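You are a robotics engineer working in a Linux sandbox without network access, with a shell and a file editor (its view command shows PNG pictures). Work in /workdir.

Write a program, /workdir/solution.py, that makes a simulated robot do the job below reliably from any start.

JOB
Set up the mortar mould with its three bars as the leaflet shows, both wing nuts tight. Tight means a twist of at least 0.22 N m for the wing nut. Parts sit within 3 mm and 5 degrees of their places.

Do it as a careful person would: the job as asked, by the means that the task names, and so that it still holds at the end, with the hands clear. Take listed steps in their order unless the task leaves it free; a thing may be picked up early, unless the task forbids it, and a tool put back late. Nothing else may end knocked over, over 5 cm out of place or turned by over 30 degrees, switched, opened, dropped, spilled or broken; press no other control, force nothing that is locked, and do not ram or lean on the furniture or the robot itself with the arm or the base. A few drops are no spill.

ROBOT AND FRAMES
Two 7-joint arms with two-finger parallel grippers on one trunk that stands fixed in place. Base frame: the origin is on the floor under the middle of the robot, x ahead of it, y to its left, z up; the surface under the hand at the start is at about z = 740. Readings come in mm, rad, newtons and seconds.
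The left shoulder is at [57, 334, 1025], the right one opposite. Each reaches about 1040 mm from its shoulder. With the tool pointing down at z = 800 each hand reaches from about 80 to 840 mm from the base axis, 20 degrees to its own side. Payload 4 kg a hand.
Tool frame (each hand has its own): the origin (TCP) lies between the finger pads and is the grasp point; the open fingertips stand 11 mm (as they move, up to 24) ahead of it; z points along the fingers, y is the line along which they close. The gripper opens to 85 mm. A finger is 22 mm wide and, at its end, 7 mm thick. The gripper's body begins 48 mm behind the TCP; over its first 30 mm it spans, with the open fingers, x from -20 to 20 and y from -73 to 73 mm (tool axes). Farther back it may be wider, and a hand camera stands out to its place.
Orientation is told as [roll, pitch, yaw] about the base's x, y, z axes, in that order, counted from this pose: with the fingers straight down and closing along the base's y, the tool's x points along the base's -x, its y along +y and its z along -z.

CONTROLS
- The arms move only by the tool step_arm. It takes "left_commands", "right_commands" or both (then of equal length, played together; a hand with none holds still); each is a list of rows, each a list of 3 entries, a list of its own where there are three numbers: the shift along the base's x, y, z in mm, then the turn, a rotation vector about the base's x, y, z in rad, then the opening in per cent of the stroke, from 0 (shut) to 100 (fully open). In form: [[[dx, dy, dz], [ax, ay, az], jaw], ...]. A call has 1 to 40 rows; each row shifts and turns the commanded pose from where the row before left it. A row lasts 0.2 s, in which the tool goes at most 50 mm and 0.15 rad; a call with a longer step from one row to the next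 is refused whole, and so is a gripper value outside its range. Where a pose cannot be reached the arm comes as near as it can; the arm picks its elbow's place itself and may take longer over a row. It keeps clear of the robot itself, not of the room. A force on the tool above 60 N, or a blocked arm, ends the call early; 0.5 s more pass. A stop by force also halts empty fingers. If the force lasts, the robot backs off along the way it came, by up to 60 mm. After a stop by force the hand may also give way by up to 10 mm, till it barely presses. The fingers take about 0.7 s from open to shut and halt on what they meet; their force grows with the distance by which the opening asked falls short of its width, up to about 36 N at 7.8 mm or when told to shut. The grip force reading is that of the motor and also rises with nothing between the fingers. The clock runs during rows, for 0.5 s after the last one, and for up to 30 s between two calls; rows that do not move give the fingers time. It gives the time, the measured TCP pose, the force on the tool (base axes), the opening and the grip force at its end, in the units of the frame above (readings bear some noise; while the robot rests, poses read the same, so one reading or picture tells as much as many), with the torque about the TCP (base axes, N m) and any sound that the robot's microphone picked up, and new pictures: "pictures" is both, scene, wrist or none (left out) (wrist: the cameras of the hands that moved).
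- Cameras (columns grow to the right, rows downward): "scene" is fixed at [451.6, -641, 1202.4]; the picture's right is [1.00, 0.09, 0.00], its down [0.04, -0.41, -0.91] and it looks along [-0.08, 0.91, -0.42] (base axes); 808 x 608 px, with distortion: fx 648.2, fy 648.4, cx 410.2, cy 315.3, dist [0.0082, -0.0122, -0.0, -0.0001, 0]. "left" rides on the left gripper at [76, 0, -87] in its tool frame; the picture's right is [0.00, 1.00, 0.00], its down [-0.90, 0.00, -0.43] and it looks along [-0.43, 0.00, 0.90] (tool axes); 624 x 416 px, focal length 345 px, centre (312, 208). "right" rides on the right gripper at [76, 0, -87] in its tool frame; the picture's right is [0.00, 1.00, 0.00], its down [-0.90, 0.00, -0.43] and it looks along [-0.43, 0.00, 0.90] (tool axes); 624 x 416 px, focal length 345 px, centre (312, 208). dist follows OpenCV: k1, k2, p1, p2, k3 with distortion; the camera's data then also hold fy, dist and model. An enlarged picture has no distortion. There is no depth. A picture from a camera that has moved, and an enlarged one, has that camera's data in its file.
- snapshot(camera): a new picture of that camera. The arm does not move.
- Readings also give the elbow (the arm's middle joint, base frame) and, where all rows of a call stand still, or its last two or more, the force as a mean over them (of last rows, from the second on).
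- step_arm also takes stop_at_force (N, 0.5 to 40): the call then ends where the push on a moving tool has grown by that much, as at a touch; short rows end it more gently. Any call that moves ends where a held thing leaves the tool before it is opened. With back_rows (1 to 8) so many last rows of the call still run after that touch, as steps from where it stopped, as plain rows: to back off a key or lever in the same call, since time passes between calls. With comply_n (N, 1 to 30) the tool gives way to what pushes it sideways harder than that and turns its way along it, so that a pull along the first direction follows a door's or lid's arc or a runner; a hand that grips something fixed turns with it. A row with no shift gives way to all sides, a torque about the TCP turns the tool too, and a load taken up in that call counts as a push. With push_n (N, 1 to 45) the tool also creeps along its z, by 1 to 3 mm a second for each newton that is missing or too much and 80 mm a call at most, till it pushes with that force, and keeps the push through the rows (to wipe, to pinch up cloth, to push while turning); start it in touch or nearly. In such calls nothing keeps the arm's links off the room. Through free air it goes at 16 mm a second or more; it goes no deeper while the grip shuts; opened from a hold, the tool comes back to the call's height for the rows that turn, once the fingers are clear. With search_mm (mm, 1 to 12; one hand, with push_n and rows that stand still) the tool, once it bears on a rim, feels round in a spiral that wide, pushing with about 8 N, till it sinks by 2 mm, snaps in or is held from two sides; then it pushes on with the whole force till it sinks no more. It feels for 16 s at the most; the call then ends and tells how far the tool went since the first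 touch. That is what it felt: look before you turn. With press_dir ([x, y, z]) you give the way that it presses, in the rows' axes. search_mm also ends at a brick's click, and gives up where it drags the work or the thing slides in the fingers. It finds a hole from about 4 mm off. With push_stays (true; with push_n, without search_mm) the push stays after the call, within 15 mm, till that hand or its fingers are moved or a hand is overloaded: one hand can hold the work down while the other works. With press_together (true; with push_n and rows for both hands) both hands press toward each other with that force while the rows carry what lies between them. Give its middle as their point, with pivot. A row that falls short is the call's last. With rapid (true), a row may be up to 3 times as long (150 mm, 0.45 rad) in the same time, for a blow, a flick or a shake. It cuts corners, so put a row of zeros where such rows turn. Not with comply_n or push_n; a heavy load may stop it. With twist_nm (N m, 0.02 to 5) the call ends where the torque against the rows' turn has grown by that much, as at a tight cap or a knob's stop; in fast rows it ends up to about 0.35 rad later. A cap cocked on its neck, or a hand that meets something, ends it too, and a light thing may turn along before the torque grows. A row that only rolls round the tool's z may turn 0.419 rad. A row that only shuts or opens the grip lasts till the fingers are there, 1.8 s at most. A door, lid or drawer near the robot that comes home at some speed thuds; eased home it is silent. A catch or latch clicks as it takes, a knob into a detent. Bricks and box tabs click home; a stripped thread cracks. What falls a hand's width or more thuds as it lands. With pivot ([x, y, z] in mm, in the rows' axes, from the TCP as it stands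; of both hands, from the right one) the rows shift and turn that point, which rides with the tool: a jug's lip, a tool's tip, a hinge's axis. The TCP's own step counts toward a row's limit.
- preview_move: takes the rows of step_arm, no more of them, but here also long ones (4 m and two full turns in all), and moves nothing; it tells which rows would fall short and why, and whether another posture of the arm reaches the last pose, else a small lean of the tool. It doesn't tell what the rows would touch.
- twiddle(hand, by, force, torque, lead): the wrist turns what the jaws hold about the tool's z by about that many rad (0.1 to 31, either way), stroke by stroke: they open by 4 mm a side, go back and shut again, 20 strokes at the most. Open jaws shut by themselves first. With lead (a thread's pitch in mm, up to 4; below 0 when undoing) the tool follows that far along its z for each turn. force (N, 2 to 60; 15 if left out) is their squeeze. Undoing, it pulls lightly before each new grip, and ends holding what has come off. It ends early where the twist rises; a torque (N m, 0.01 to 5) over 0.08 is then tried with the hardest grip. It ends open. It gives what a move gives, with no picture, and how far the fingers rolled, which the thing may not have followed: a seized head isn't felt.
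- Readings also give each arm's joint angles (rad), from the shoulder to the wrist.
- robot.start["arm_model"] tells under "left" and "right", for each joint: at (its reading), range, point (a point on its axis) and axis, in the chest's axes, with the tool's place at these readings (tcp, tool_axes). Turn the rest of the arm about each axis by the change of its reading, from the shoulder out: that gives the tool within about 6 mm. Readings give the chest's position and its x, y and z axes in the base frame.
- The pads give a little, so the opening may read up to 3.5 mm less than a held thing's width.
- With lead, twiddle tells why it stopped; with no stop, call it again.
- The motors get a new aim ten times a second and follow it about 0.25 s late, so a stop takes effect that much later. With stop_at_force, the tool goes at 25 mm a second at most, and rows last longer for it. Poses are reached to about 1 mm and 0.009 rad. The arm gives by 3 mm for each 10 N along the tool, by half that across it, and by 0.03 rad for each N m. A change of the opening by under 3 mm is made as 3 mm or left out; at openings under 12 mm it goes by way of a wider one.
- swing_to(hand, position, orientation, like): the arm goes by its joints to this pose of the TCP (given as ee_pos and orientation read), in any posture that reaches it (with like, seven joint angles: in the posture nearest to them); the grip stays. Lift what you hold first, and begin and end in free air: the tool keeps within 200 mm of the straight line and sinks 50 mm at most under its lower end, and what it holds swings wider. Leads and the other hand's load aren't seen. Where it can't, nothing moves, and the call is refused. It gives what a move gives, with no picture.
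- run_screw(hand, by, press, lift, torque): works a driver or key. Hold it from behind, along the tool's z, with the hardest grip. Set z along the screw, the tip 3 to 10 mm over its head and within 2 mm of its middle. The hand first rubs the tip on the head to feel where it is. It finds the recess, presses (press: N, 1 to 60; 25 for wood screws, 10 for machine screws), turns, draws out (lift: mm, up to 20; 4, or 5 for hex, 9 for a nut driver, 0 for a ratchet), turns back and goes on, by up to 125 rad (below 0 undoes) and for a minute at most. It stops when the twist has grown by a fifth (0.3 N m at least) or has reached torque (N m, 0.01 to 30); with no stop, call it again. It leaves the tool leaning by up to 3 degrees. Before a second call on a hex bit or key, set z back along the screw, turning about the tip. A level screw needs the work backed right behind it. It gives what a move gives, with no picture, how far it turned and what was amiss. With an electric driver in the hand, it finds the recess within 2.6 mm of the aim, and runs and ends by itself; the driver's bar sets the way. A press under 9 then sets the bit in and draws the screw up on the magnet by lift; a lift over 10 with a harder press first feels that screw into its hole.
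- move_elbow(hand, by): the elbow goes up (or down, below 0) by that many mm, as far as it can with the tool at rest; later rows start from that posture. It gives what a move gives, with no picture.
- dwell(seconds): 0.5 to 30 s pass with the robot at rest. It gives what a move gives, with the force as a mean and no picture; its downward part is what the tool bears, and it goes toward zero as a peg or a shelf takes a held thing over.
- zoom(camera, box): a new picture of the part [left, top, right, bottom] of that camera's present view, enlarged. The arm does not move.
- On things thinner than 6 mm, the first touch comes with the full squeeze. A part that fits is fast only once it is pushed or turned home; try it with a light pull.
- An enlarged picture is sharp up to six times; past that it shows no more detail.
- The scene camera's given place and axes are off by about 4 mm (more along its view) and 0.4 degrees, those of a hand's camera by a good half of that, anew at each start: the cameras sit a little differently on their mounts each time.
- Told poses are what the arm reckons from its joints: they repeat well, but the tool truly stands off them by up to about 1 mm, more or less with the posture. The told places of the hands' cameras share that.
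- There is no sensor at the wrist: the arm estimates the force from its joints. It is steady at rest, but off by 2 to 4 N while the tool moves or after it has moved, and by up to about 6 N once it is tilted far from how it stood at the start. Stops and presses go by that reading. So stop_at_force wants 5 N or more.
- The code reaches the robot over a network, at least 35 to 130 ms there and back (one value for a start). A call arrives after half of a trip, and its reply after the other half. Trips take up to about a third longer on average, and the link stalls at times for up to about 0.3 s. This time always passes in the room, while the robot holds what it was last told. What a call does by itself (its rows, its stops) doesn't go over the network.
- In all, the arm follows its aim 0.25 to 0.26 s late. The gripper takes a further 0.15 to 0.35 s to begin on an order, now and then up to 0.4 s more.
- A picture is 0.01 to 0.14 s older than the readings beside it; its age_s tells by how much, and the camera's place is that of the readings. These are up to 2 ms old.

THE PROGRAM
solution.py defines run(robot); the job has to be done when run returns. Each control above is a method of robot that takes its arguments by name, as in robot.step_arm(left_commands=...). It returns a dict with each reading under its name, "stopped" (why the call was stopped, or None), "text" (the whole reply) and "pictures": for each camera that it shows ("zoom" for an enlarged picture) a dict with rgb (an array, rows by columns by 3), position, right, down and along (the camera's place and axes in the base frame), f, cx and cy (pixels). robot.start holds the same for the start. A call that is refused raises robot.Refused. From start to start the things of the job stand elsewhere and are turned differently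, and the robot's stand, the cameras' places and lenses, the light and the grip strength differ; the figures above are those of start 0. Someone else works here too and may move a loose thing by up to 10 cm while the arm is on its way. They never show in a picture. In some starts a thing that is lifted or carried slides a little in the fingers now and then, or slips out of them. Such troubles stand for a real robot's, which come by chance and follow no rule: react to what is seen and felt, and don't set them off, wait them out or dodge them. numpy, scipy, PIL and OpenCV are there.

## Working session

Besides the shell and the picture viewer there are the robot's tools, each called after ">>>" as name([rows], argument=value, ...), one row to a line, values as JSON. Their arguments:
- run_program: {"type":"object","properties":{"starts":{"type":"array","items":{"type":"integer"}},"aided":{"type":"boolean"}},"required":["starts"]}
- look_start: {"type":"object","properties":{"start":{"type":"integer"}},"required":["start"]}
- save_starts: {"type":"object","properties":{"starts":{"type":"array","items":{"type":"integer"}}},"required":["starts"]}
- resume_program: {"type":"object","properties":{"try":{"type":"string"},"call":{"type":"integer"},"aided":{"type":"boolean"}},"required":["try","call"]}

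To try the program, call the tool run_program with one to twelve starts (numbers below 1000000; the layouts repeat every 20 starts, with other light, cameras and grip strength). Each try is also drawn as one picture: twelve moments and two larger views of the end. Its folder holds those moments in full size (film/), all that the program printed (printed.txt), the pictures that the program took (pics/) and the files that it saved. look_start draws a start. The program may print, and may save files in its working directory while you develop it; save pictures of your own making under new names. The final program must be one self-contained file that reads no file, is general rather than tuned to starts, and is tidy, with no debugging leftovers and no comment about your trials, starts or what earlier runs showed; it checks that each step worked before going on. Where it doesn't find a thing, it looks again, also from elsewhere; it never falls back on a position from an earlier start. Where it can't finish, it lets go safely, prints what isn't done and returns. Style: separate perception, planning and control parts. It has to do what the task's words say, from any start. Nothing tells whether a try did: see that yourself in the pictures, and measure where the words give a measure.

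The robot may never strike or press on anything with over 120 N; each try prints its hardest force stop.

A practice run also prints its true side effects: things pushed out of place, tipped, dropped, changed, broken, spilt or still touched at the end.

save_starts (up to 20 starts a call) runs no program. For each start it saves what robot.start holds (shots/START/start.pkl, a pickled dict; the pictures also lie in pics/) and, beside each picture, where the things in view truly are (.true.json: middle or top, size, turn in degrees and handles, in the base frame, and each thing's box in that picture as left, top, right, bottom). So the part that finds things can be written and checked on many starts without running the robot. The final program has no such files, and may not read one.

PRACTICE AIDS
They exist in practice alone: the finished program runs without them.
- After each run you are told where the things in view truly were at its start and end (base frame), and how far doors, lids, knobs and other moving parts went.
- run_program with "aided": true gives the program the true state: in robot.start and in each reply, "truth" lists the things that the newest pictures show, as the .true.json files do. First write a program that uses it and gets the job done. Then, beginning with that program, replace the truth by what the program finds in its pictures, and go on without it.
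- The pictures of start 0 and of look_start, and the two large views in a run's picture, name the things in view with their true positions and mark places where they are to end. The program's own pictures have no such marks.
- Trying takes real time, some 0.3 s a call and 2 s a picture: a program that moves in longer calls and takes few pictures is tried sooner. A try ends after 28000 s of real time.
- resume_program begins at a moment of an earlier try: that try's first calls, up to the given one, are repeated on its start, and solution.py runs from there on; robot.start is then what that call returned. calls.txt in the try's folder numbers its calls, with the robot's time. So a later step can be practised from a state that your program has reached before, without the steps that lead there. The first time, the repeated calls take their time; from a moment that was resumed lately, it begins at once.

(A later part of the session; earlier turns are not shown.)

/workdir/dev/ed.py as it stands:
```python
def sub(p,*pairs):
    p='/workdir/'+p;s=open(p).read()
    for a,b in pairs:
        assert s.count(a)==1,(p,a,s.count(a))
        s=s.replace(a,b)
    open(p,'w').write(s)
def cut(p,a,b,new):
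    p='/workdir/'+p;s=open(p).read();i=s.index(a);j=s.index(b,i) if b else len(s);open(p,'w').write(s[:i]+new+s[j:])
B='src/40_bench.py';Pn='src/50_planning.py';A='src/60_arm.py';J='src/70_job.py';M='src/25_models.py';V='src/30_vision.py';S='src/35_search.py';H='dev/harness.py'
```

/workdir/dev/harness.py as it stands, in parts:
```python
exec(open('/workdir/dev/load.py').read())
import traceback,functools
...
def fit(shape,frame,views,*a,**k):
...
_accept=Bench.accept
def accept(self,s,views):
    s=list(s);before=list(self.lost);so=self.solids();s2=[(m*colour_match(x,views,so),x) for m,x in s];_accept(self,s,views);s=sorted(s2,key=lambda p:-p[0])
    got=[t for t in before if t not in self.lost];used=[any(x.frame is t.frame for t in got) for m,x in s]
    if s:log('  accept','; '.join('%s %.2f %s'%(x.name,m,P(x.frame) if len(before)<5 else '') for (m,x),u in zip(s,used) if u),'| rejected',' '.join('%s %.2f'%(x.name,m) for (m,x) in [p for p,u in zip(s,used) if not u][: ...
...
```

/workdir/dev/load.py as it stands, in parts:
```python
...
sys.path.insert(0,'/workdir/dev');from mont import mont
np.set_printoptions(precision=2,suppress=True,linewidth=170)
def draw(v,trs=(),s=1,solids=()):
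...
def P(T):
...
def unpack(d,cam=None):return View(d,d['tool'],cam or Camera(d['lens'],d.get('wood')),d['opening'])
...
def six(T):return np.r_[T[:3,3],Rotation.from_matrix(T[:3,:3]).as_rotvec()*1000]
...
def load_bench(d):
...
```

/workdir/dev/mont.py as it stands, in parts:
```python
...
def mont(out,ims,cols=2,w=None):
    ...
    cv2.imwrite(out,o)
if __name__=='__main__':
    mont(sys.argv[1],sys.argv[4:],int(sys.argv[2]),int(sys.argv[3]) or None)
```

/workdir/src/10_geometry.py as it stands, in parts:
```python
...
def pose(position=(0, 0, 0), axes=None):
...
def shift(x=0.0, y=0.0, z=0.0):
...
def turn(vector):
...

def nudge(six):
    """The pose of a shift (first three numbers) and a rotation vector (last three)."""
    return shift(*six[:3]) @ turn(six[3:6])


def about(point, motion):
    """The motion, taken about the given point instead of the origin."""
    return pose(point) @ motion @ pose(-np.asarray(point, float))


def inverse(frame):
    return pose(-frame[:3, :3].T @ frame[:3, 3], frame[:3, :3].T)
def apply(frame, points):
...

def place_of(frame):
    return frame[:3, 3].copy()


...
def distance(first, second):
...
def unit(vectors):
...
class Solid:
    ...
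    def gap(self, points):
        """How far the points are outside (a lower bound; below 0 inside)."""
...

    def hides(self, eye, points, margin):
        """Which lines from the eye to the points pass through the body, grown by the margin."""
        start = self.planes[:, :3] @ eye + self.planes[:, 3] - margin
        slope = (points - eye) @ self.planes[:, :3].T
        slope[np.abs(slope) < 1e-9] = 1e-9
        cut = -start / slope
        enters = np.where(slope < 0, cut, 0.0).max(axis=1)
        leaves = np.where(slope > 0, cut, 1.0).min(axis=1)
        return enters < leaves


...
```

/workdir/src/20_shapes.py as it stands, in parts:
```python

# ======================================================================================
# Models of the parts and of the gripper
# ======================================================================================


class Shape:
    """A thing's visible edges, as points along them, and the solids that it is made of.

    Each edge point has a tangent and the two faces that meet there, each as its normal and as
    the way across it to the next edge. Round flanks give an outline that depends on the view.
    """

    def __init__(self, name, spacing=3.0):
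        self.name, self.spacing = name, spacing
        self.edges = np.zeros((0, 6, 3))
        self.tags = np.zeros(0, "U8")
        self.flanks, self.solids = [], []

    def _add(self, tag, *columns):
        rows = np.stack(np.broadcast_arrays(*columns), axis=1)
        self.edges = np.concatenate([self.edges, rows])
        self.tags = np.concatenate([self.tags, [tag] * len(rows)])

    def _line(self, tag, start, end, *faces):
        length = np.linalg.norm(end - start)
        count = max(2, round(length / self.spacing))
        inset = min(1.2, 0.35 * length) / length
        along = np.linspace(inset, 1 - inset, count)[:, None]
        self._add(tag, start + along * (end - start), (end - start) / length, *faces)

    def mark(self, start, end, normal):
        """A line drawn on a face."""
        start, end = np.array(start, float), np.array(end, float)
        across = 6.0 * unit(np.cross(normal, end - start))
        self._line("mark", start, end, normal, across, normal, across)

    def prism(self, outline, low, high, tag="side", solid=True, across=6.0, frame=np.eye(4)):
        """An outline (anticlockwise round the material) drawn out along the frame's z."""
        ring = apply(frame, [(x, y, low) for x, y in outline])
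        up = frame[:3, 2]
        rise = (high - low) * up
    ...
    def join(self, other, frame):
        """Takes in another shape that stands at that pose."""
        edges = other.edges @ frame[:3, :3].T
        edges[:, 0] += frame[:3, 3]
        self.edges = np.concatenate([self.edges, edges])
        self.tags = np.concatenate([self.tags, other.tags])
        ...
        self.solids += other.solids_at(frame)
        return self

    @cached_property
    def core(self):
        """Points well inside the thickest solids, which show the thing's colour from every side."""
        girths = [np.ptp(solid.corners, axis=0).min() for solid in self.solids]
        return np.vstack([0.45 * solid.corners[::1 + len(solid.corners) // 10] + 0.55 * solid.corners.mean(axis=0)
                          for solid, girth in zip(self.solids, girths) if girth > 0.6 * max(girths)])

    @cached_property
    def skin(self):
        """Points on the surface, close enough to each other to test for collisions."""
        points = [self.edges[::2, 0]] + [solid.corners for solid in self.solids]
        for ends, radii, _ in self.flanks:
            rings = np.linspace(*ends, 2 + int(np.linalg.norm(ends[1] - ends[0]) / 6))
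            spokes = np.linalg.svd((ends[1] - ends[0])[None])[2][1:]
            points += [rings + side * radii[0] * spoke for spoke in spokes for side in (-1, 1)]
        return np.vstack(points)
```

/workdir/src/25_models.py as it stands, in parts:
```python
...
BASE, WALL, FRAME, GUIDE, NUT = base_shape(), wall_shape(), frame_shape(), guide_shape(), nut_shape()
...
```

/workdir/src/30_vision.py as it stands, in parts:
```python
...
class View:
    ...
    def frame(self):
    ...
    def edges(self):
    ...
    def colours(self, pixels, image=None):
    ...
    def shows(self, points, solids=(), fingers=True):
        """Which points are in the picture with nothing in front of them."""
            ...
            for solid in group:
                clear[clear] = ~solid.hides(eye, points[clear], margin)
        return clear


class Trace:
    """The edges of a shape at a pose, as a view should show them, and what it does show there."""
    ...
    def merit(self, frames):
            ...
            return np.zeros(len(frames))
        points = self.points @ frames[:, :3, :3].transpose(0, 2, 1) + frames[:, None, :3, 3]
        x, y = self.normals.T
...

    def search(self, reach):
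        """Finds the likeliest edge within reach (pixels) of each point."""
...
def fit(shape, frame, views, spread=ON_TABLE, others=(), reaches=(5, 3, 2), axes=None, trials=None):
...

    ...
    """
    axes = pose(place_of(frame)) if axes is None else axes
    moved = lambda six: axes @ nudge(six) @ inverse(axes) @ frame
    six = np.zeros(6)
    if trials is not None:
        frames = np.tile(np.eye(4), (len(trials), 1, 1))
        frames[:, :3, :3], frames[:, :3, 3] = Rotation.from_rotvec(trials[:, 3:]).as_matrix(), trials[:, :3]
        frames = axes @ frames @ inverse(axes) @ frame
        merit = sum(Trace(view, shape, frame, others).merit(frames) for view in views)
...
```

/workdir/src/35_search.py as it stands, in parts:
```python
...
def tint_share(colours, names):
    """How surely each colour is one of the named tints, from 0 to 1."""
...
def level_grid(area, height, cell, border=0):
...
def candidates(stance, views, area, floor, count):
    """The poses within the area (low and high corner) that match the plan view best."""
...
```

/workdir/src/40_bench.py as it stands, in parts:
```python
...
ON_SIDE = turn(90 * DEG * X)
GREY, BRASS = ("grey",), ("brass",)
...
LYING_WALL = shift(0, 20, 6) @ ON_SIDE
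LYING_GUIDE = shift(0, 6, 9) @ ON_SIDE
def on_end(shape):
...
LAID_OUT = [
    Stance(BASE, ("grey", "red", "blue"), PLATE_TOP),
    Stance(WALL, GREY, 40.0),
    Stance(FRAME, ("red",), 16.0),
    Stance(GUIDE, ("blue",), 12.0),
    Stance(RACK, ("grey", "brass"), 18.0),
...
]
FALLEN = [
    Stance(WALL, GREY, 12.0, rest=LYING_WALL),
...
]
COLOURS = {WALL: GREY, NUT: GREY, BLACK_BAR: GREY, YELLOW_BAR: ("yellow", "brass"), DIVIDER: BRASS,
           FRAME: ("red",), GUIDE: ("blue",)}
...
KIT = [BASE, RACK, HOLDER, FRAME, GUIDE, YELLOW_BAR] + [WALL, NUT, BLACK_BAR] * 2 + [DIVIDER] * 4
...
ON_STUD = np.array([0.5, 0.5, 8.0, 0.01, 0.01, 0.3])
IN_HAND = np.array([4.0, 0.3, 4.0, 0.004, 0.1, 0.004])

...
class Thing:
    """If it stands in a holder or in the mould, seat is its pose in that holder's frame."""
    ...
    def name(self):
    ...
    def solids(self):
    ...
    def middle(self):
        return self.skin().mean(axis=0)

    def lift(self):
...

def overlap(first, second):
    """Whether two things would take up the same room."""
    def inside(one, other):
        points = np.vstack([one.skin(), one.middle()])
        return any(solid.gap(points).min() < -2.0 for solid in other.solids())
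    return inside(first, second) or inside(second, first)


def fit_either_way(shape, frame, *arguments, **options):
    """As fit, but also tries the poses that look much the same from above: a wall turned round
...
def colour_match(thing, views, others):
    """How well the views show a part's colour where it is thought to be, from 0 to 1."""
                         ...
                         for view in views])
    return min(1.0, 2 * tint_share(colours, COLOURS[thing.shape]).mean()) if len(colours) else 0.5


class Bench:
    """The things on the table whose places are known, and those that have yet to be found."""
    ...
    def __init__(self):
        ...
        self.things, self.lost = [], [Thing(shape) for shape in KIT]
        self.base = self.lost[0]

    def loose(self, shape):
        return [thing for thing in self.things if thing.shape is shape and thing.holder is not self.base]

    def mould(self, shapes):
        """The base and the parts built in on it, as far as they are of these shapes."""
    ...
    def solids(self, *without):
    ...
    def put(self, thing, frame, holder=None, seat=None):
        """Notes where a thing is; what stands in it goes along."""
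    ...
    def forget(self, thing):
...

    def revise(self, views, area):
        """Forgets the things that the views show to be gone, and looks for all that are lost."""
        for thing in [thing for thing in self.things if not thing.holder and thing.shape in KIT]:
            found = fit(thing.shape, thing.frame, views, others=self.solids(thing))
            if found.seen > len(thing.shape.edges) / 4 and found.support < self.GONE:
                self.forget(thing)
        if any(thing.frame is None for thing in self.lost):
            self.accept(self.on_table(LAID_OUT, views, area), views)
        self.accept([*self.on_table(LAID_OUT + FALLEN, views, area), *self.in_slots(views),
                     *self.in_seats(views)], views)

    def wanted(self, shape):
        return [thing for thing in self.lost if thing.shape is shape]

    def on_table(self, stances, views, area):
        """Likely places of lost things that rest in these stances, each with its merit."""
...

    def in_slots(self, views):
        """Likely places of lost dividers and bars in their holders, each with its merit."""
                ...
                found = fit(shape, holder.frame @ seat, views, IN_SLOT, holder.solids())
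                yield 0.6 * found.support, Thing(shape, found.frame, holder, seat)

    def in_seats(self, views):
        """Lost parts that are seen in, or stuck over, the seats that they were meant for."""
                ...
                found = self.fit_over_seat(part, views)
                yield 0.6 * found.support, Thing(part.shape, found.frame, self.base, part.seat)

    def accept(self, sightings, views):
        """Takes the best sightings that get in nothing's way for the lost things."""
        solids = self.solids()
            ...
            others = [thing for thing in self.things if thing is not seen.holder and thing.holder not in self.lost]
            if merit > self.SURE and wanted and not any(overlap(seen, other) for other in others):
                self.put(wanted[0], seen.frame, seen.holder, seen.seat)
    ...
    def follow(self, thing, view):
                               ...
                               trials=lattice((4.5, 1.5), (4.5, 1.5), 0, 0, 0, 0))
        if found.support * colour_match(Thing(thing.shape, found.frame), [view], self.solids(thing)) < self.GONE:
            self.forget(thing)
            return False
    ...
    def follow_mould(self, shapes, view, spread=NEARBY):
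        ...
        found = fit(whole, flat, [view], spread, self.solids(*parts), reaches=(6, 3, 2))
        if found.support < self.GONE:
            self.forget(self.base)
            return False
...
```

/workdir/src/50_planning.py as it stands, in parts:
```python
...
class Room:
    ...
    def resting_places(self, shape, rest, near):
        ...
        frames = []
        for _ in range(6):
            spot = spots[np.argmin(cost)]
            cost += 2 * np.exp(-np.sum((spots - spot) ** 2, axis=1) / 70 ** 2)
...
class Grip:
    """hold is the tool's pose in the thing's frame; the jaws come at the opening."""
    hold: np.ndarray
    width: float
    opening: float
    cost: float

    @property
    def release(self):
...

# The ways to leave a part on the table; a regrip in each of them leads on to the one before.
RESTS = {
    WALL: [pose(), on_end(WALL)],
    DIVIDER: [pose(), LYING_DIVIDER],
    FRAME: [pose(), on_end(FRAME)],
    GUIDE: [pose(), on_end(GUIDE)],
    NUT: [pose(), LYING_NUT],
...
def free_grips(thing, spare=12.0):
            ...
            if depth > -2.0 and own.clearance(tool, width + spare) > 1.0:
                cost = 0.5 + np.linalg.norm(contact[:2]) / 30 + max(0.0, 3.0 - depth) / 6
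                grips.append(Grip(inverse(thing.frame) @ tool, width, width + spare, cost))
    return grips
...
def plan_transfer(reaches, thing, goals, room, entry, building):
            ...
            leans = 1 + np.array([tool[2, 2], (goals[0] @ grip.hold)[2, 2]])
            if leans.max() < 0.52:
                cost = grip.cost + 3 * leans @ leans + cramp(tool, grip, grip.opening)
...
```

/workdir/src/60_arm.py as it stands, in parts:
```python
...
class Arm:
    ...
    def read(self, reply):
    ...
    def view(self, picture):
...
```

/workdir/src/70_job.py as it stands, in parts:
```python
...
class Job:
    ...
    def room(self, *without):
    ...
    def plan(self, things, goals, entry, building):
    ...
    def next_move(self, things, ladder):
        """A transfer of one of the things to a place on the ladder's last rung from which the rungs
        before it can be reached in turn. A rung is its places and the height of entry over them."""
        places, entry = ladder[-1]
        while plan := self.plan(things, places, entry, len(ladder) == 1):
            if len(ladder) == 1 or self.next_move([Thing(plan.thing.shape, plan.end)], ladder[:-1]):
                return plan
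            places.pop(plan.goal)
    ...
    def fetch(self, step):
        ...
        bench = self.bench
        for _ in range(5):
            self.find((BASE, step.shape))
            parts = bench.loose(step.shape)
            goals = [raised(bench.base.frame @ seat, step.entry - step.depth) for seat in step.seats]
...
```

View /tmp/a.png

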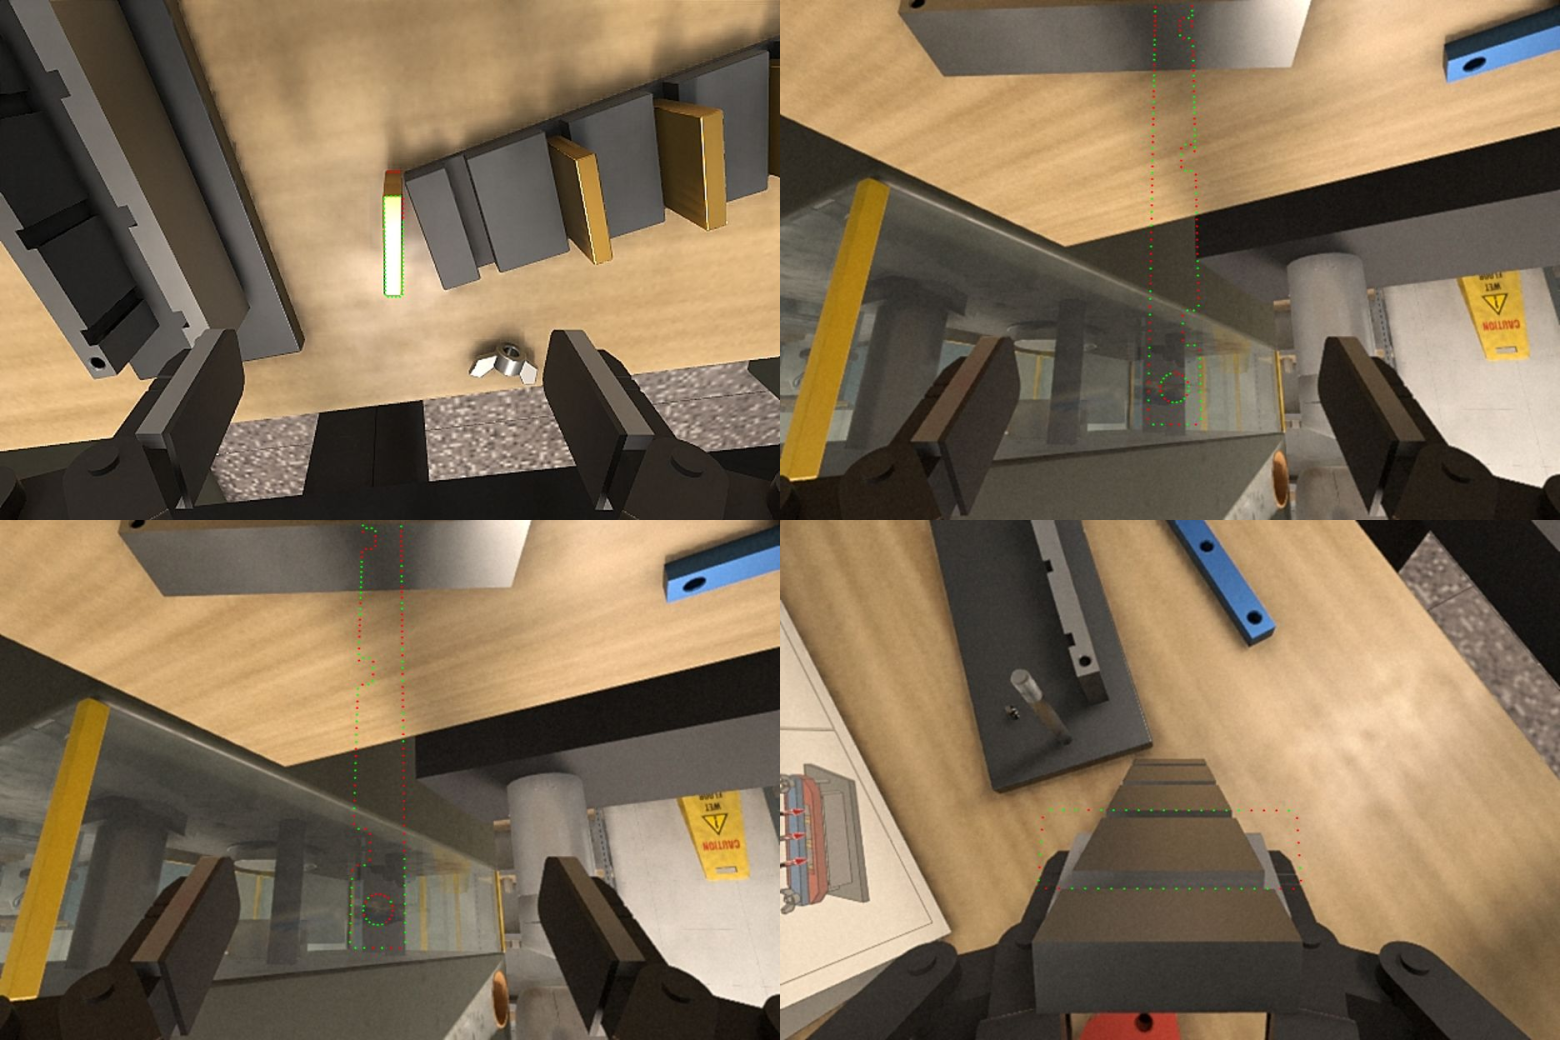

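```bash
cd /workdir && cat > /tmp/e.py <<'E'
exec(open('/workdir/dev/ed.py').read())
sub('src/10_geometry.py',('''    def hides(self, eye, points, margin):
        """Which lines from the eye to the points pass through the body, grown by the margin."""
''','''    def entry(self, eye, points, margin=0.0):
        """The share of the way from the eye to each point that is clear of the body, grown by the margin."""
'''),('        return enters < leaves\n','        return np.where(enters < leaves, enters, 1.0)\n'))
sub(V,('clear[clear] = ~solid.hides(eye, points[clear], margin)','clear[clear] = solid.entry(eye, points[clear], margin) == 1'))
sub(B,('''        if found.support * colour_match(Thing(thing.shape, found.frame), [view], self.solids(thing)) < self.GONE:
''','''        if found.support < self.GONE:
'''))
sub('src/20_shapes.py',('''    @cached_property
    def skin''','''    @cached_property
    def sketch(self):
        """Some of the edge points, each as place, tangent and the normals of the two faces there, and
        which of them lie on round flanks, where only the outline shows."""
        sharp = self.edges[np.linspace(0, len(self.edges) - 1, 90).astype(int)][:, [0, 1, 2, 4]]
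        smooth = []
        for ends, radii, _ in self.flanks:
            axis = ends[1] - ends[0]
            spokes = [turn(angle * unit(axis))[:3, :3] @ np.linalg.svd(axis[None])[2][1]
                      for angle in np.arange(16) * np.pi / 8]
            smooth += [(point + radii[0] * spokes[index], unit(axis), spokes[index - 1], spokes[index + 1])
                       for point in np.linspace(*ends, 3 + int(np.linalg.norm(axis) / 8))[1:-1]
                       for index in range(0, 16, 2)]
        rows = np.concatenate([sharp, np.reshape(smooth, (-1, 4, 3))])
        return *rows.transpose(1, 0, 2).astype(np.float32), np.arange(len(rows)) >= len(sharp)

    @cached_property
    def skin'''))
open('/workdir/src/37_strays.py','w').write('''

# ======================================================================================
# Perception: finding a fallen part, however it lies
# ======================================================================================

SLANTS = 8
TOLERANCES = (12.0, 7.0, 3.5)


def clear_share(solids, eye, points):
    """The share of the way from the eye to each point of a grid that is clear of all the solids."""
    shares = [solid.entry(eye, points.reshape(-1, 3)) for solid in solids]
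    return np.min(shares, axis=0).reshape(points.shape[:2])


class Clues:
    """The edges in a view that the known things do not explain, and how far it sees past these."""

    def __init__(self, view, things, solids):
        self.view = view
        grid = np.dstack(np.meshgrid(*(np.arange(1, size, 3) for size in view.size)))
        rays = np.dstack([(grid - view.centre) / view.focal, np.ones(grid.shape[:2])])
        depth = 1000 * clear_share(solids + view.blockers, view.frame[:3, 3], apply(view.frame, 1000 * rays))
        self.depth = cv2.resize(depth.astype(np.float32), view.size, interpolation=cv2.INTER_NEAREST)
        traces = [Trace(view, thing.shape, thing.frame, solids) for thing in things]
        pixels, along = (np.vstack([getattr(trace, name) for trace in traces]) for name in ("pixels", "along"))
        strength, gaps = np.linalg.norm(view.edges, axis=2), []
        for angle in np.arange(SLANTS) * np.pi / SLANTS:
            there = (strength > 0.25) & (view.edges @ (np.cos(2 * angle), np.sin(2 * angle)) > 0.85 * strength)
            bare = np.uint8(~there)
            alike = np.abs(along @ (np.cos(angle), np.sin(angle))) < 0.5
            strokes = pixels[alike, None] + along[alike, None] * [[-3], [3]]
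            cv2.polylines(bare, list(strokes.round().astype(np.int32)), False, 1, 5)
            gaps.append(cv2.distanceTransform(bare, cv2.DIST_L2, 3))
        self.charts = {}
        for tolerance in TOLERANCES:
            near = np.clip(1 - np.array(gaps) / tolerance, 0, 1)
            self.charts[tolerance] = near - cv2.blur(near.mean(axis=0), (41, 41))

    def look_up(self, rows, points):
        """The pixel (as one index) of each point for each pose, and whether it is in sight."""
        x, y, z = (row[:, :3] @ points.T + row[:, 3:] for row in rows)
        scale = np.float32(self.view.focal) / np.maximum(z, 20)
        (width, height), (cx, cy) = self.view.size.tolist(), (self.view.centre + 0.5).tolist()
        u, v = (x * scale + cx).astype(np.int32), (y * scale + cy).astype(np.int32)
        inside = (u >= 0) & (u < width) & (v >= 0) & (v < height)
        index = (v * width + u) * inside
        return index, inside & (z < self.depth.take(index) + 3)

    def edge_votes(self, shape, frames, tolerance):
        """For each pose: how many of the shape's edge points the clues bear out, and how many are in sight."""
        point, tangent, first, second, smooth = shape.sketch
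        local = (inverse(self.view.frame) @ frames).astype(np.float32)
        rows = local[:, :3].transpose(1, 0, 2)
        eye = -np.einsum("mij,mi->mj", local[:, :3, :3], local[:, :3, 3])
        first, second = (eye @ normal.T > np.sum(normal * point, axis=1) for normal in (first, second))
        index, seen = self.look_up(rows, point)
        seen &= (first ^ second) | (first & ~smooth)
        across, down = (row[:, :3] @ np.cross(point, tangent).T - np.cross(row[:, :3], eye) @ tangent.T
                        for row in rows[:2])
        slant = np.rint(np.arctan2(down, across) * (SLANTS / np.pi)).astype(np.int32) & (SLANTS - 1)
        return np.sum(self.charts[tolerance].take(slant * self.depth.size + index) * seen, axis=1), seen.sum(axis=1)
''')
E
python3 /tmp/e.py && cat > /tmp/g.py <<'E'
exec(open('/workdir/dev/load.py').read())
import warnings;warnings.simplefilter('ignore')
def case(a):
    r,n=a.split(':');d=pickle.load(open(f'/workdir/runs/{r}/revise{n}.pkl','rb'))
    return load_bench(d['bench']),[unpack(v) for v in d['views']],d
def nudges(six):
    T=np.tile(np.eye(4),(len(six),1,1));T[:,:3,:3]=Rotation.from_rotvec(six[:,3:]).as_matrix();T[:,:3,3]=six[:,:3];return T
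def roam(shape,clues,solids,table,area,rng,count=300000):
    middle=shape.skin.mean(0);size=np.ptp(shape.skin,axis=0)
    grid=level_grid(area,table,3.0,45)
    relief=table+1e5*(1-clear_share(solids,np.array([*grid[...,:2].mean((0,1)),table+1e5]),grid))
    pts=shape.sketch[0][::2]-middle
    def toss(n):
        R=(Rotation.from_rotvec(rng.normal(size=(n,3))*rng.choice([0,.1,.35],(n,1)))*Rotation.from_rotvec(rng.uniform(0,2*np.pi,(n,1))*Z)*Rotation.create_group('O')[rng.integers(24,size=n)]).as_matrix()
        xy=rng.triangular(area[0],np.mean(area,0),area[1],(n,2))
        p=pts@R.transpose(0,2,1)
        cell=((p[...,:2]+xy[:,None]-grid[0,0,:2])/3+.5).astype(int)
        low=table-p[...,2].min(1);high=(relief[cell[...,1],cell[...,0]]-p[...,2]).max(1)
        z=low+(high-low)*np.clip(rng.uniform(-.3,2.5,n),0,1)
        T=np.tile(np.eye(4),(n,1,1));T[:,:3,:3]=R;T[:,:3,3]=np.column_stack([xy,z]);return T
    off=pose(-middle)
    def score(T,tol):
        out=[]
        for part in np.array_split(T@off,1+len(T)//1000):
            v,n=np.sum([c.edge_votes(shape,part,tol) for c in clues],axis=0)
            out.append(v-{12:.1,7:.15,3.5:.2}[tol]*n)
        return np.concatenate(out)
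    T=np.concatenate([toss(10000) for _ in range(count//10000)]);s=score(T,12.)
    lever=np.array([np.hypot(size[1],size[2]),np.hypot(size[0],size[2]),np.hypot(size[0],size[1])])/2
    for keep,tol,step,rounds in((4000,12.,5,3),(1500,12.,4,4),(600,7.,3,6),(200,7.,2,8),(80,3.5,1.5,12)):
        T=T[np.argsort(-s)[:keep]];s=score(T,tol)
        for _ in range(rounds):
            k=8;six=rng.normal(size=(keep*k,6))*step*np.r_[1,1,1,1.2/lever]*(rng.random((keep*k,6))<.5)
            N=np.repeat(T,k,0)@nudges(six);t=score(N,tol).reshape(keep,k);b=t.argmax(1);g=t.max(1)>s
            T[g]=N.reshape(keep,k,4,4)[np.arange(keep),b][g];s=np.maximum(s,t.max(1))
    out=[]
    for i in np.argsort(-s):
        if all(distance(T[i],o)>6 for _,o in out):out.append((s[i],T[i]))
    return [(a,o@off) for a,o in out[:4]]
ANY=np.array([3,3,3,.1,.1,.1])
if __name__=='__main__':
  ims=[]
  for a in sys.argv[1:]:
    b,Vs,d=case(a);t0=time.time();so=b.solids();C=[Clues(v,b.things,so) for v in Vs];t1=time.time()
    th=b.lost[-1];res=roam(th.shape,C,so,b.table,d['area'],np.random.default_rng(0));t2=time.time()
    print(a,th.name,'%.1fs %.1fs'%(t1-t0,t2-t1),[(t['centre'],t.get('turn_deg')) for t in d['truth'] or [] if th.name in t['name']][:4])
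    F=[]
    for s,T in res:
        f=fit_either_way(th.shape,T,Vs,ANY,so,axes=pose(Thing(th.shape,T).middle()));F.append(f)
        v,n=np.sum([c.edge_votes(th.shape,f.frame[None],3.5) for c in C],axis=0)[:,0]
        print('   s %.0f sup %.2f nov %.2f n%d col %.2f'%(s,f.support,v/max(n,1),n,colour_match(Thing(th.shape,f.frame),Vs,so)),Thing(th.shape,f.frame).middle().round(),P(f.frame))
    ims+=[draw(v,[Trace(v,th.shape,F[0].frame,so).search(2)]) for v in Vs[:2]]
  mont('/tmp/a.png',ims,4,470)
E
python3 /tmp/g.py 027_start12:2 027_start12:6 027_start14:2 027_start15:2 027_start15:6 027_start16:2 027_start18:2 027_start19:4
```

```text
027_start12:2 wall 1.0s 3.9s [([429.0, 547.0, 760.0], None), ([449.0, 209.0, 758.0], None)]
   s 113 sup 0.88 nov 0.74 n177 col 1.00 [449. 209. 761.] [465.9 198.0 759.5 | 91.2 -0.1 -122.4]
027_start12:6 wall 0.8s 4.1s [([438.0, 294.0, 757.0], None), ([449.0, 209.0, 758.0], None)]
   s 103 sup 0.93 nov 0.72 n190 col 1.00 [449. 209. 760.] [466.0 198.1 758.3 | 90.1 0.1 -122.4]
   s 98 sup 0.86 nov 0.71 n190 col 1.00 [438. 294. 759.] [422.1 305.8 754.2 | 80.8 -4.8 55.0]
027_start14:2 divider 0.8s 3.6s [([446.0, -112.0, 760.0], None), ([451.0, -193.0, 766.0], None), ([459.0, -236.0, 766.0], None), ([467.0, -279.0, 766.0], None)]
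   s 93 sup 0.79 nov 0.63 n202 col 1.00 [ 445. -112.  759.] [445.4 -112.2 739.1 | -0.4 0.1 80.2]
027_start15:2 wall 0.8s 4.0s [([382.0, 541.0, 760.0], None), ([491.0, 318.0, 772.0], None)]
   s 82 sup 0.78 nov 0.62 n191 col 1.00 [492. 318. 773.] [491.3 318.9 753.5 | -0.4 0.0 -136.0]
027_start15:6 wall 0.8s 4.1s [([559.0, 203.0, 758.0], None), ([491.0, 318.0, 772.0], None)]
   s 81 sup 0.89 nov 0.67 n151 col 1.00 [559. 204. 759.] [539.4 198.9 760.9 | -92.7 0.3 -76.3]
   s 71 sup 0.88 nov 0.65 n152 col 1.00 [559. 204. 758.] [578.3 208.4 759.1 | -87.7 -0.3 103.7]
027_start16:2 wall 0.8s 4.0s [([450.0, 211.0, 772.0], None), ([501.0, 254.0, 778.0], None)]
   s 79 sup 0.90 nov 0.63 n151 col 1.00 [500. 254. 777.] [513.5 267.5 772.7 | -71.6 -16.5 130.9]
   s 59 sup 0.90 nov 0.59 n152 col 1.00 [500. 254. 777.] [487.1 240.0 784.8 | -108.3 16.5 -49.1]
   s 47 sup 0.63 nov 0.44 n153 col 1.00 [516. 235. 770.] [529.6 248.8 765.6 | -71.7 -16.4 130.9]
   s 45 sup 0.84 nov 0.61 n152 col 1.00 [499. 254. 778.] [513.0 268.0 773.1 | -71.7 -16.2 130.9]
027_start18:2 wall 0.8s 4.1s [([436.0, 501.0, 760.0], None), ([538.0, 232.0, 758.0], None)]
   s 64 sup 0.92 nov 0.60 n159 col 1.00 [538. 232. 756.] [558.0 231.1 757.7 | -90.3 -0.0 86.4]
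   s 56 sup 0.92 nov 0.57 n161 col 1.00 [538. 232. 756.] [518.1 233.7 757.7 | -89.9 -0.0 -93.7]
   s 49 sup 0.71 nov 0.48 n162 col 1.00 [537. 218. 756.] [557.1 216.4 757.7 | -90.4 0.1 86.3]
   s 47 sup 0.67 nov 0.47 n154 col 1.00 [540. 253. 756.] [559.4 252.2 757.7 | -90.4 -0.0 86.4]
027_start19:4 wall 0.8s 3.9s [([478.0, 101.0, 772.0], None), ([540.0, 272.0, 834.0], None)]
   s 80 sup 0.82 nov 0.65 n160 col 0.47 [539. 271. 834.] [522.8 282.4 834.5 | -129.9 -89.9 -80.0]
```

```bash
cd /workdir && cat > /tmp/e.py <<'E'
exec(open('/workdir/dev/ed.py').read())
St='src/37_strays.py'
open('/workdir/'+St,'a').write('''

def tossed(shape, solids, table, area, random, count):
    """Random poses of the shape's middle in which it rests on the table or on the solids."""
    grid = level_grid(area, table, 3.0, 45)
    relief = table + 1e5 * (1 - clear_share(solids, grid.mean(axis=(0, 1)) + 1e5 * Z, grid))
    turns = (Rotation.from_rotvec(random.normal(size=(count, 3)) * random.choice([0, 0.1, 0.35], (count, 1)))
             * Rotation.from_rotvec(random.uniform(0, 2 * np.pi, (count, 1)) * Z)
             * Rotation.create_group("O")[random.integers(24, size=count)])
    frames = nudges(np.column_stack([random.triangular(area[0], np.mean(area, axis=0), area[1], (count, 2)),
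                                     np.zeros(count), turns.as_rotvec()]))
    for part in np.array_split(frames, 1 + count // 5000):
        points = apply_all(part, shape.sketch[0][::2] - shape.middle)
        cells = np.rint((points[..., :2] - grid[0, 0, :2]) / 3.0).astype(int)
        low, high = ((floor - points[..., 2]).max(axis=1) for floor in (table, relief[cells[..., 1], cells[..., 0]]))
        part[:, 2, 3] = low + (high - low) * np.clip(random.uniform(-0.3, 2.5, len(part)), 0, 1)
    return frames


def novelty(shape, frames, clues, tolerance=TOLERANCES[-1]):
    """For each pose, the votes of all the clues and the number of points in sight."""
    return np.hstack([np.sum([clue.edge_votes(shape, part, tolerance) for clue in clues], axis=0)
                      for part in np.array_split(frames, 1 + len(frames) // 1000)])


def likely_poses(shape, clues, solids, table, area, random):
    """Breeds the best of many random poses onto the clues; gives the few best that are left."""
    def merit(frames, tolerance):
        votes, seen = novelty(shape, frames @ pose(-shape.middle), clues, tolerance)
        return votes - (0.24 - 0.012 * tolerance) * seen

    size = np.ptp(shape.skin, axis=0)
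    scale = np.concatenate([np.ones(3), 2.4 / np.sqrt(size @ size - size ** 2)])
    frames = tossed(shape, solids, table, area, random, 400_000)
    merits = merit(frames, TOLERANCES[0])
    for keep, stage, step, rounds in ((4000, 0, 5, 3), (1500, 0, 4, 4), (600, 1, 3, 6), (200, 1, 2, 8), (80, 2, 1.5, 12)):
        frames = frames[np.argsort(-merits)[:keep]]
        for _ in range(rounds):
            changes = step * scale * random.normal(size=(keep, 9, 6)) * random.integers(2, size=(keep, 9, 6))
            changes[:, 0] = 0
            broods = frames[:, None] @ nudges(changes.reshape(-1, 6)).reshape(keep, 9, 4, 4)
            merits = merit(broods.reshape(-1, 4, 4), TOLERANCES[stage]).reshape(keep, 9)
            frames, merits = broods[np.arange(keep), merits.argmax(axis=1)], merits.max(axis=1)
    distinct = []
    for frame in frames[np.argsort(-merits)]:
        if all(distance(frame, other) > 4 for other in distinct):
            distinct.append(frame)
    return [frame @ pose(-shape.middle) for frame in distinct[:4]]


def tiles(area, size=320.0):
    """Overlapping squares that cover the area."""
    xs, ys = (np.linspace(low + size / 2, high - size / 2, 1 + int(np.ceil((high - low - size - 1) / (0.6 * size))))
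              for low, high in zip(*area))
    return [np.array([x, y]) + [[-size / 2], [size / 2]] for x in xs for y in ys]
''')
sub('src/10_geometry.py',('''def nudge(six):
    """The pose of a shift (first three numbers) and a rotation vector (last three)."""
    return shift(*six[:3]) @ turn(six[3:6])
''','''def nudges(sixes):
    """For each row, the pose of a shift (first three numbers) and a rotation vector (last three)."""
    frames = np.tile(np.eye(4), (len(sixes), 1, 1))
    frames[:, :3, :3], frames[:, :3, 3] = Rotation.from_rotvec(sixes[:, 3:]).as_matrix(), sixes[:, :3]
    return frames
'''),('''def about(point, motion):
    """The motion, taken about the given point instead of the origin."""
    return pose(point) @ motion @ pose(-np.asarray(point, float))


''',''),('''def place_of(frame):''','''def apply_all(frames, points):
    return points @ frames[:, :3, :3].transpose(0, 2, 1) + frames[:, None, :3, 3]


def place_of(frame):'''))
sub(V,('axes @ nudge(six) @','axes @ nudges(six[None])[0] @'),
('''        frames = np.tile(np.eye(4), (len(trials), 1, 1))
        frames[:, :3, :3], frames[:, :3, 3] = Rotation.from_rotvec(trials[:, 3:]).as_matrix(), trials[:, :3]
        frames = axes @ frames @ inverse''','''        frames = axes @ nudges(trials) @ inverse'''),
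('points = self.points @ frames[:, :3, :3].transpose(0, 2, 1) + frames[:, None, :3, 3]','points = apply_all(frames, self.points)'))
sub('src/20_shapes.py',('''    @cached_property
    def core''','''    @cached_property
    def middle(self):
        return (self.skin.min(axis=0) + self.skin.max(axis=0)) / 2

    @cached_property
    def core'''))
cut(B,'FALLEN = [','COLOURS =','')
sub(B,('''        return self.skin().mean(axis=0)
''','''        return apply(self.frame, self.shape.middle)

    def lies_on(self, other):
        """Whether some of it is right above the other thing, which is not what it stands in."""
        skin = self.skin()
        return other not in (self, self.holder) and any(
            (solid.entry(self.middle() - 1e6 * Z, skin, -0.5) < 1).any() for solid in other.solids())
'''),
('''def overlap(first, second):
    """Whether two things would take up the same room."""
    def inside(one, other):
        points = np.vstack([one.skin(), one.middle()])
        return any(solid.gap(points).min() < -2.0 for solid in other.solids())
    return inside(first, second) or inside(second, first)
''','''def overlap(first, second):
    """How much of the smaller of two things would be within the other, from 0 to 1."""
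    def inside(one, other):
        points = apply(one.frame, np.vstack([one.shape.skin, np.tile(one.shape.core, (len(one.shape.skin) // 8, 1))]))
        return np.mean(np.min([solid.gap(points) for solid in other.solids()], axis=0) < -1.5)
    return max(inside(first, second), inside(second, first))
'''),
('''    return min(1.0, 2 * tint_share(colours, COLOURS[thing.shape]).mean()) if len(colours) else 0.5
''','''    colours = colours[colours[:, 2] < GLARE]
    return min(1.0, 2 * tint_share(colours, COLOURS[thing.shape]).mean()) if len(colours) else 1.0
'''),
('COLOURS = {WALL: GREY, NUT: GREY,','GLARE = 0.4\nCOLOURS = {WALL: ("grey", "wood"), NUT: GREY,'),
('''IN_HAND =''','''ANYHOW = np.array([3.0, 3.0, 3.0, 0.1, 0.1, 0.1])
IN_HAND ='''),
('''        self.base = self.lost[0]
''','''        self.base = self.lost[0]
        self.random = np.random.default_rng(0)
'''))
cut(B,'    def revise(self','    def wanted','''    def revise(self, views, area):
        """Follows the things that have shifted, forgets those that are gone and looks for all that are lost."""
        for thing in [thing for thing in self.things if not thing.holder and thing.shape in KIT]:
            found = fit(thing.shape, thing.frame, views, others=self.solids(thing))
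            if found.seen > len(thing.shape.edges) / 4 and found.support < self.GONE:
                self.forget(thing)
            elif found.seen > len(thing.shape.edges) / 4 and found.support > 2 * self.GONE:
                self.put(thing, found.frame)
        self.accept(self.on_table(views, area), views)
        self.accept([*self.in_slots(views), *self.in_seats(views)], views)
        self.accept(self.astray(views, area), views, 0.3)

''')
cut(B,'    def on_table(self','    def in_slots','''    def on_table(self, views, area):
        """Likely places of fixtures, and of parts not seen so far, as they are laid out; each with its merit."""
        for stance in LAID_OUT:
            if any(thing.frame is None or thing.shape not in COLOURS for thing in self.wanted(stance.shape)):
                for score, frame in candidates(stance, views, area, self.table, 8):
                    found = fit_either_way(stance.shape, frame, views)
                    yield score * found.support, Thing(stance.shape, found.frame)

    def astray(self, views, area):
        """Likely places of lost parts, however they lie; each with its merit."""
        shapes, solids = [shape for shape in COLOURS if self.wanted(shape)], self.solids()
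        clues = [Clues(view, self.things, solids) for view in views if shapes]
        for shape, tile in itertools.product(shapes, tiles(area)):
            grid = level_grid(tile, self.table, 40.0).reshape(-1, 3)
            near = [clue for clue in clues if clue.view.shows(grid).mean() > 0.15]
            for frame in likely_poses(shape, near, solids, self.table, tile, self.random) if len(near) > 1 else ():
                found = fit_either_way(shape, frame, [clue.view for clue in near], ANYHOW, solids,
                                       axes=pose(apply(frame, shape.middle)))
                votes, seen = novelty(shape, found.frame[None], near).ravel()
                yield 0.8 * found.support * votes / max(seen, 70), Thing(shape, self.settled(shape, found.frame))

    def settled(self, shape, frame):
        """The pose, brought onto the table if that is all but where it is."""
        above = apply(frame, shape.skin)[:, 2].min() - self.table
        return shift(z=-above if above < 2 else 0) @ frame

''')
sub(B,('yield 0.6 * found.support, Thing(shape, found.frame, holder','yield 0.5 * found.support, Thing(shape, found.frame, holder'),
('yield 0.6 * found.support, Thing(part.shape','yield 0.45 * found.support, Thing(part.shape'),
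('def accept(self, sightings, views):','def accept(self, sightings, views, crowding=0.0):'),
('''        """Takes the best sightings that get in nothing's way for the lost things."""''','''        """Takes the best sightings for the lost things, unless they overlap others by more than crowding."""'''),
('not any(overlap(seen, other) for other in others)','all(overlap(seen, other) <= crowding for other in others)'),
('''    def mould(self, shapes):''','''    def next_up(self, shape):
        """The loose parts of a shape that may be taken next: first those that lie on other things."""
        parts = self.loose(shape)
        return [part for part in parts if any(map(part.lies_on, self.things))] or parts

    def mould(self, shapes):'''))
sub(J,('parts = bench.loose(step.shape)','parts = bench.next_up(step.shape)'),
('''            if len(ladder) == 1 or self.next_move([Thing(plan.thing.shape, plan.end)], ladder[:-1]):
''','''            if len(ladder) == 1 or any(self.next_move([Thing(plan.thing.shape, plan.end)], ladder[:rungs])
                                       for rungs in range(1, len(ladder))):
'''),
('''from which the rungs
        before it can be reached in turn.''','''from which the first
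        can be reached, rung by rung.'''),('for _ in range(5):\n            self.find','for _ in range(6):\n            self.find'))
sub(Pn,('WALL: [pose(), on_end(WALL)]','WALL: [pose(), on_end(WALL), LYING_WALL, LYING_WALL @ turn(np.pi * Z)]'),
('FRAME: [pose(), on_end(FRAME)]','FRAME: [pose(), on_end(FRAME), shift(0, 8, 28) @ ON_SIDE]'),
('GUIDE: [pose(), on_end(GUIDE)]','GUIDE: [pose(), on_end(GUIDE), LYING_GUIDE]'),
('a regrip in each of them leads on to the one before','a regrip in each of them leads on to an earlier one'),
('''    """hold is the tool's pose in the thing's frame; the jaws come at the opening."""''','''    """hold is the tool's pose in the thing's frame; the jaws come at the opening. In a grip that is
    not firm the thing may pivot, and so is not to be turned over."""'''),
('''    opening: float
    cost: float
''','''    opening: float
    cost: float
    firm: bool = True
'''),
('''np.linalg.norm(contact[:2]) / 30 + max(0.0, 3.0 - depth) / 6
                grips.append(Grip(inverse(thing.frame) @ tool, width, width + spare, cost))''','''np.linalg.norm(contact[:2]) / 15 + max(0.0, 3.0 - depth) / 6
                grips.append(Grip(inverse(thing.frame) @ tool, width, width + spare, cost, contact[0] == 0))'''),
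('if leans.max() < 0.52:','if leans.max() < 0.52 and (grip.firm or frame[2, :3] @ goals[0][2, :3] > 0.7):'))
sub(H,('def accept(self,s,views):','def accept(self,s,views,*a):'),('_accept(self,s,views);','_accept(self,s,views,*a);'))
sub('dev/load.py',("np.set_printoptions","import warnings;warnings.filterwarnings('ignore','Gimbal')\nnp.set_printoptions"))
E
python3 /tmp/e.py && grep -n "nudge(\|about(\|hides" src/*.py; cat > dev/t_revise.py <<'E'
exec(open('/workdir/dev/load.py').read())
_accept=Bench.accept
def accept(self,s,views,*a):
    s=list(s);before=list(self.lost);so=self.solids();s2=[(m*colour_match(x,views,so),x) for m,x in s];_accept(self,s,views,*a);s=sorted(s2,key=lambda p:-p[0])
    got=[t for t in before if t not in self.lost];used=[any(x.frame is t.frame for t in got) for m,x in s]
    if s:print('    ','; '.join('%s %.2f %s'%(x.name[-6:],m,(x.middle().round(),P(x.frame).split('|')[1]) if len(before)<5 else '') for (m,x),u in zip(s,used) if u),'| rej',' '.join('%s %.2f'%(x.name[-6:],m) for (m,x) in [p for p,u in zip(s,used) if not u][:3]))
Bench.accept=accept
ims=[]
for a in sys.argv[1:]:
    r,n=a.split(':');d=pickle.load(open(f'/workdir/runs/{r}/revise{n}.pkl','rb'))
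    b=load_bench(d['bench']);Vs=[unpack(v) for v in d['views']];lost=list(b.lost);t=time.time()
    print(a,[x.name for x in lost] if len(lost)<5 else 'all');b.revise(Vs,d['area'])
    print('     %.0fs lost'%(time.time()-t),[x.name for x in b.lost],[(x.name,[o.name for o in b.things if x.lies_on(o)]) for x in b.things if x.holder is None and any(map(x.lies_on,b.things))])
    if len(lost)<5:
        for v in Vs[:2]:ims.append(draw(v,[Trace(v,x.shape,x.frame,b.solids(x)).search(2) for x in lost if x in b.things]))
if ims:mont('/tmp/a.png',ims,4,470)
E
python3 dev/t_revise.py 027_start12:{1,2,6} 027_start14:{1,2} 027_start15:{2,6} 027_start16:2 027_start18:{2,3} 027_start19:{2,3,4} 025_start10:{2,6} 025_start8:{2,3,4} 025_start1:{2,3,4} 025_start0:{2,3}
```

```text
027_start12:1 all
      frame 0.81 ;  guide 0.72 ; d base 0.69 ; wall 0.62 ; wall 0.59 ; holder 0.54 ; ng nut 0.50 ; holder 0.49 ; ng nut 0.46  | rej holder 0.31 holder 0.19 ng nut 0.19
     ivider 0.43 ; ivider 0.43 ; ivider 0.42 ; ivider 0.41 ; ow bar 0.38 ; ck bar 0.35 ; ck bar 0.35  | rej ck bar 0.03 ow bar 0.00 ow bar 0.00
     24s lost [] []
027_start12:2 ['wall']
      | rej wall 0.06
     wall 0.52 (array([449., 209., 759.]), ' 91.2 -0.1 -122.4]') | rej 
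     6s lost [] [('wall', ['mould base'])]
027_start12:6 ['wall']
      | rej wall 0.06
     wall 0.54 (array([449., 209., 758.]), ' 90.1 0.1 -122.4]') | rej wall 0.49
     6s lost [] [('wall', ['mould base'])]
027_start14:1 all
      frame 0.56 ;  guide 0.56 ; wall 0.53 ; d base 0.47 ; ng nut 0.45 ; wall 0.45 ; holder 0.45 ; ng nut 0.42 ; holder 0.39  | rej wall 0.33 wall 0.33 holder 0.25
     ivider 0.41 ; ivider 0.40 ; ivider 0.38 ; ow bar 0.38 ; ivider 0.36 ; ck bar 0.35 ; ck bar 0.31  | rej ck bar 0.04 ow bar 0.00 ow bar 0.00
     29s lost [] []
027_start14:2 ['divider']
      | rej ivider 0.45 ivider 0.43 ivider 0.42
     ivider 0.42 (array([ 445., -112.,  760.]), ' -179.6 -0.1 -99.8]') | rej ivider 0.41
     6s lost [] [('mould base', ['wall', 'wall'])]
027_start15:2 ['wall']
      | rej wall 0.05
     wall 0.39 (array([491., 319., 774.]), ' -179.6 -0.0 44.0]') | rej wall 0.39
     7s lost [] [('wall', ['mould base'])]
027_start15:6 ['wall']
      | rej wall 0.13
     wall 0.48 (array([559., 204., 760.]), ' -92.7 0.3 -76.3]') | rej wall 0.46 wall 0.46
     7s lost ['wall'] [('wall', ['mould base'])]
027_start16:2 ['wall']
      | rej wall 0.05
     wall 0.45 (array([500., 254., 778.]), ' -71.6 -16.5 130.9]') | rej wall 0.44 wall 0.29 wall 0.20
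     7s lost [] [('mould base', ['wall']), ('wall', ['mould base', 'wall'])]
027_start18:2 ['wall']
      | rej wall 0.07
     wall 0.44 (array([538., 232., 758.]), ' -90.3 -0.0 86.4]') | rej wall 0.42 wall 0.27 wall 0.25
     7s lost [] [('wall', ['mould base'])]
027_start18:3 ['wall']
      | rej wall 0.09
     wall 0.36 (array([538., 233., 757.]), ' -89.8 0.1 -93.7]') | rej wall 0.36 wall 0.35 wall 0.35
     204s lost [] [('wall', ['mould base'])]
027_start19:2 ['wall']
      | rej wall 0.07
     wall 0.42 (array([430., 161., 747.]), ' -91.1 -0.3 -98.1]') | rej wall 0.42 wall 0.41 wall 0.38
     7s lost [] [('mould base', ['wall'])]
027_start19:3 ['wall']
     wall 0.49 (array([490., 347., 747.]), ' -92.7 -0.1 -117.5]') | rej wall 0.49 wall 0.49 wall 0.47
     7s lost [] [('mould base', ['wall'])]
027_start19:4 ['wall']
     wall 0.40 (array([540., 272., 834.]), ' -50.4 89.9 99.6]') | rej 
     7s lost [] [('mould base', ['wall'])]
025_start10:2 ['divider']
      | rej ivider 0.39 ivider 0.00 ivider 0.00
     ivider 0.42 (array([549.,  57., 760.]), ' -179.9 -0.0 -32.5]') | rej ivider 0.41
     7s lost [] [('mould base', ['wall', 'wall'])]
025_start10:6 ['divider']
      | rej ivider 0.44 ivider 0.44 ivider 0.41
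     ivider 0.37 (array([549.,  57., 761.]), ' -2.1 0.0 148.8]') | rej ivider 0.37 ivider 0.36 ivider 0.00
     184s lost [] [('mould base', ['wall', 'wall'])]
025_start8:2 ['wing nut']
     ng nut 0.30 (array([410., 111., 748.]), ' 90.5 -15.4 -133.2]') | rej ng nut 0.30
     7s lost [] [('mould base', ['bar guide', 'hopper frame', 'wall', 'wall'])]
025_start8:3 ['wing nut']
     ng nut 0.28 (array([408.,  92., 749.]), ' 90.2 20.4 -84.2]') | rej 
     7s lost [] [('mould base', ['bar guide', 'hopper frame', 'wall', 'wall'])]
025_start8:4 ['wing nut']
     ng nut 0.32 (array([425., 103., 749.]), ' 91.7 20.6 -118.5]') | rej 
     6s lost [] [('mould base', ['bar guide', 'hopper frame', 'wall', 'wall'])]
025_start1:2 ['wing nut']
     ng nut 0.30 (array([343.,  16., 749.]), ' 91.9 20.3 -45.0]') | rej ng nut 0.30
     6s lost [] [('mould base', ['hopper frame', 'bar guide', 'wall', 'wall'])]
025_start1:3 ['wing nut']
     ng nut 0.30 (array([357.,  30., 751.]), ' -0.1 0.8 -132.4]') | rej 
     6s lost [] [('mould base', ['hopper frame', 'bar guide', 'wall', 'wall'])]
025_start1:4 ['black bar']
     ck bar 0.40 (array([ 518., -134.,  789.]), ' -0.1 -0.0 119.9]') | rej ck bar 0.44 ck bar 0.42
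     0s lost [] [('mould base', ['hopper frame', 'bar guide', 'wall', 'wall', 'wing nut', 'wing nut'])]
025_start0:2 ['wall']
      | rej wall 0.04
     wall 0.43 (array([455., 503., 761.]), ' -0.0 0.3 -91.5]') | rej wall 0.37 wall 0.22
     6s lost [] []
025_start0:3 ['wall']
     wall 0.38 (array([542., 253., 771.]), ' 0.0 -0.1 95.7]') | rej 
     0s lost [] [('mould base', ['wall', 'wall'])]
```

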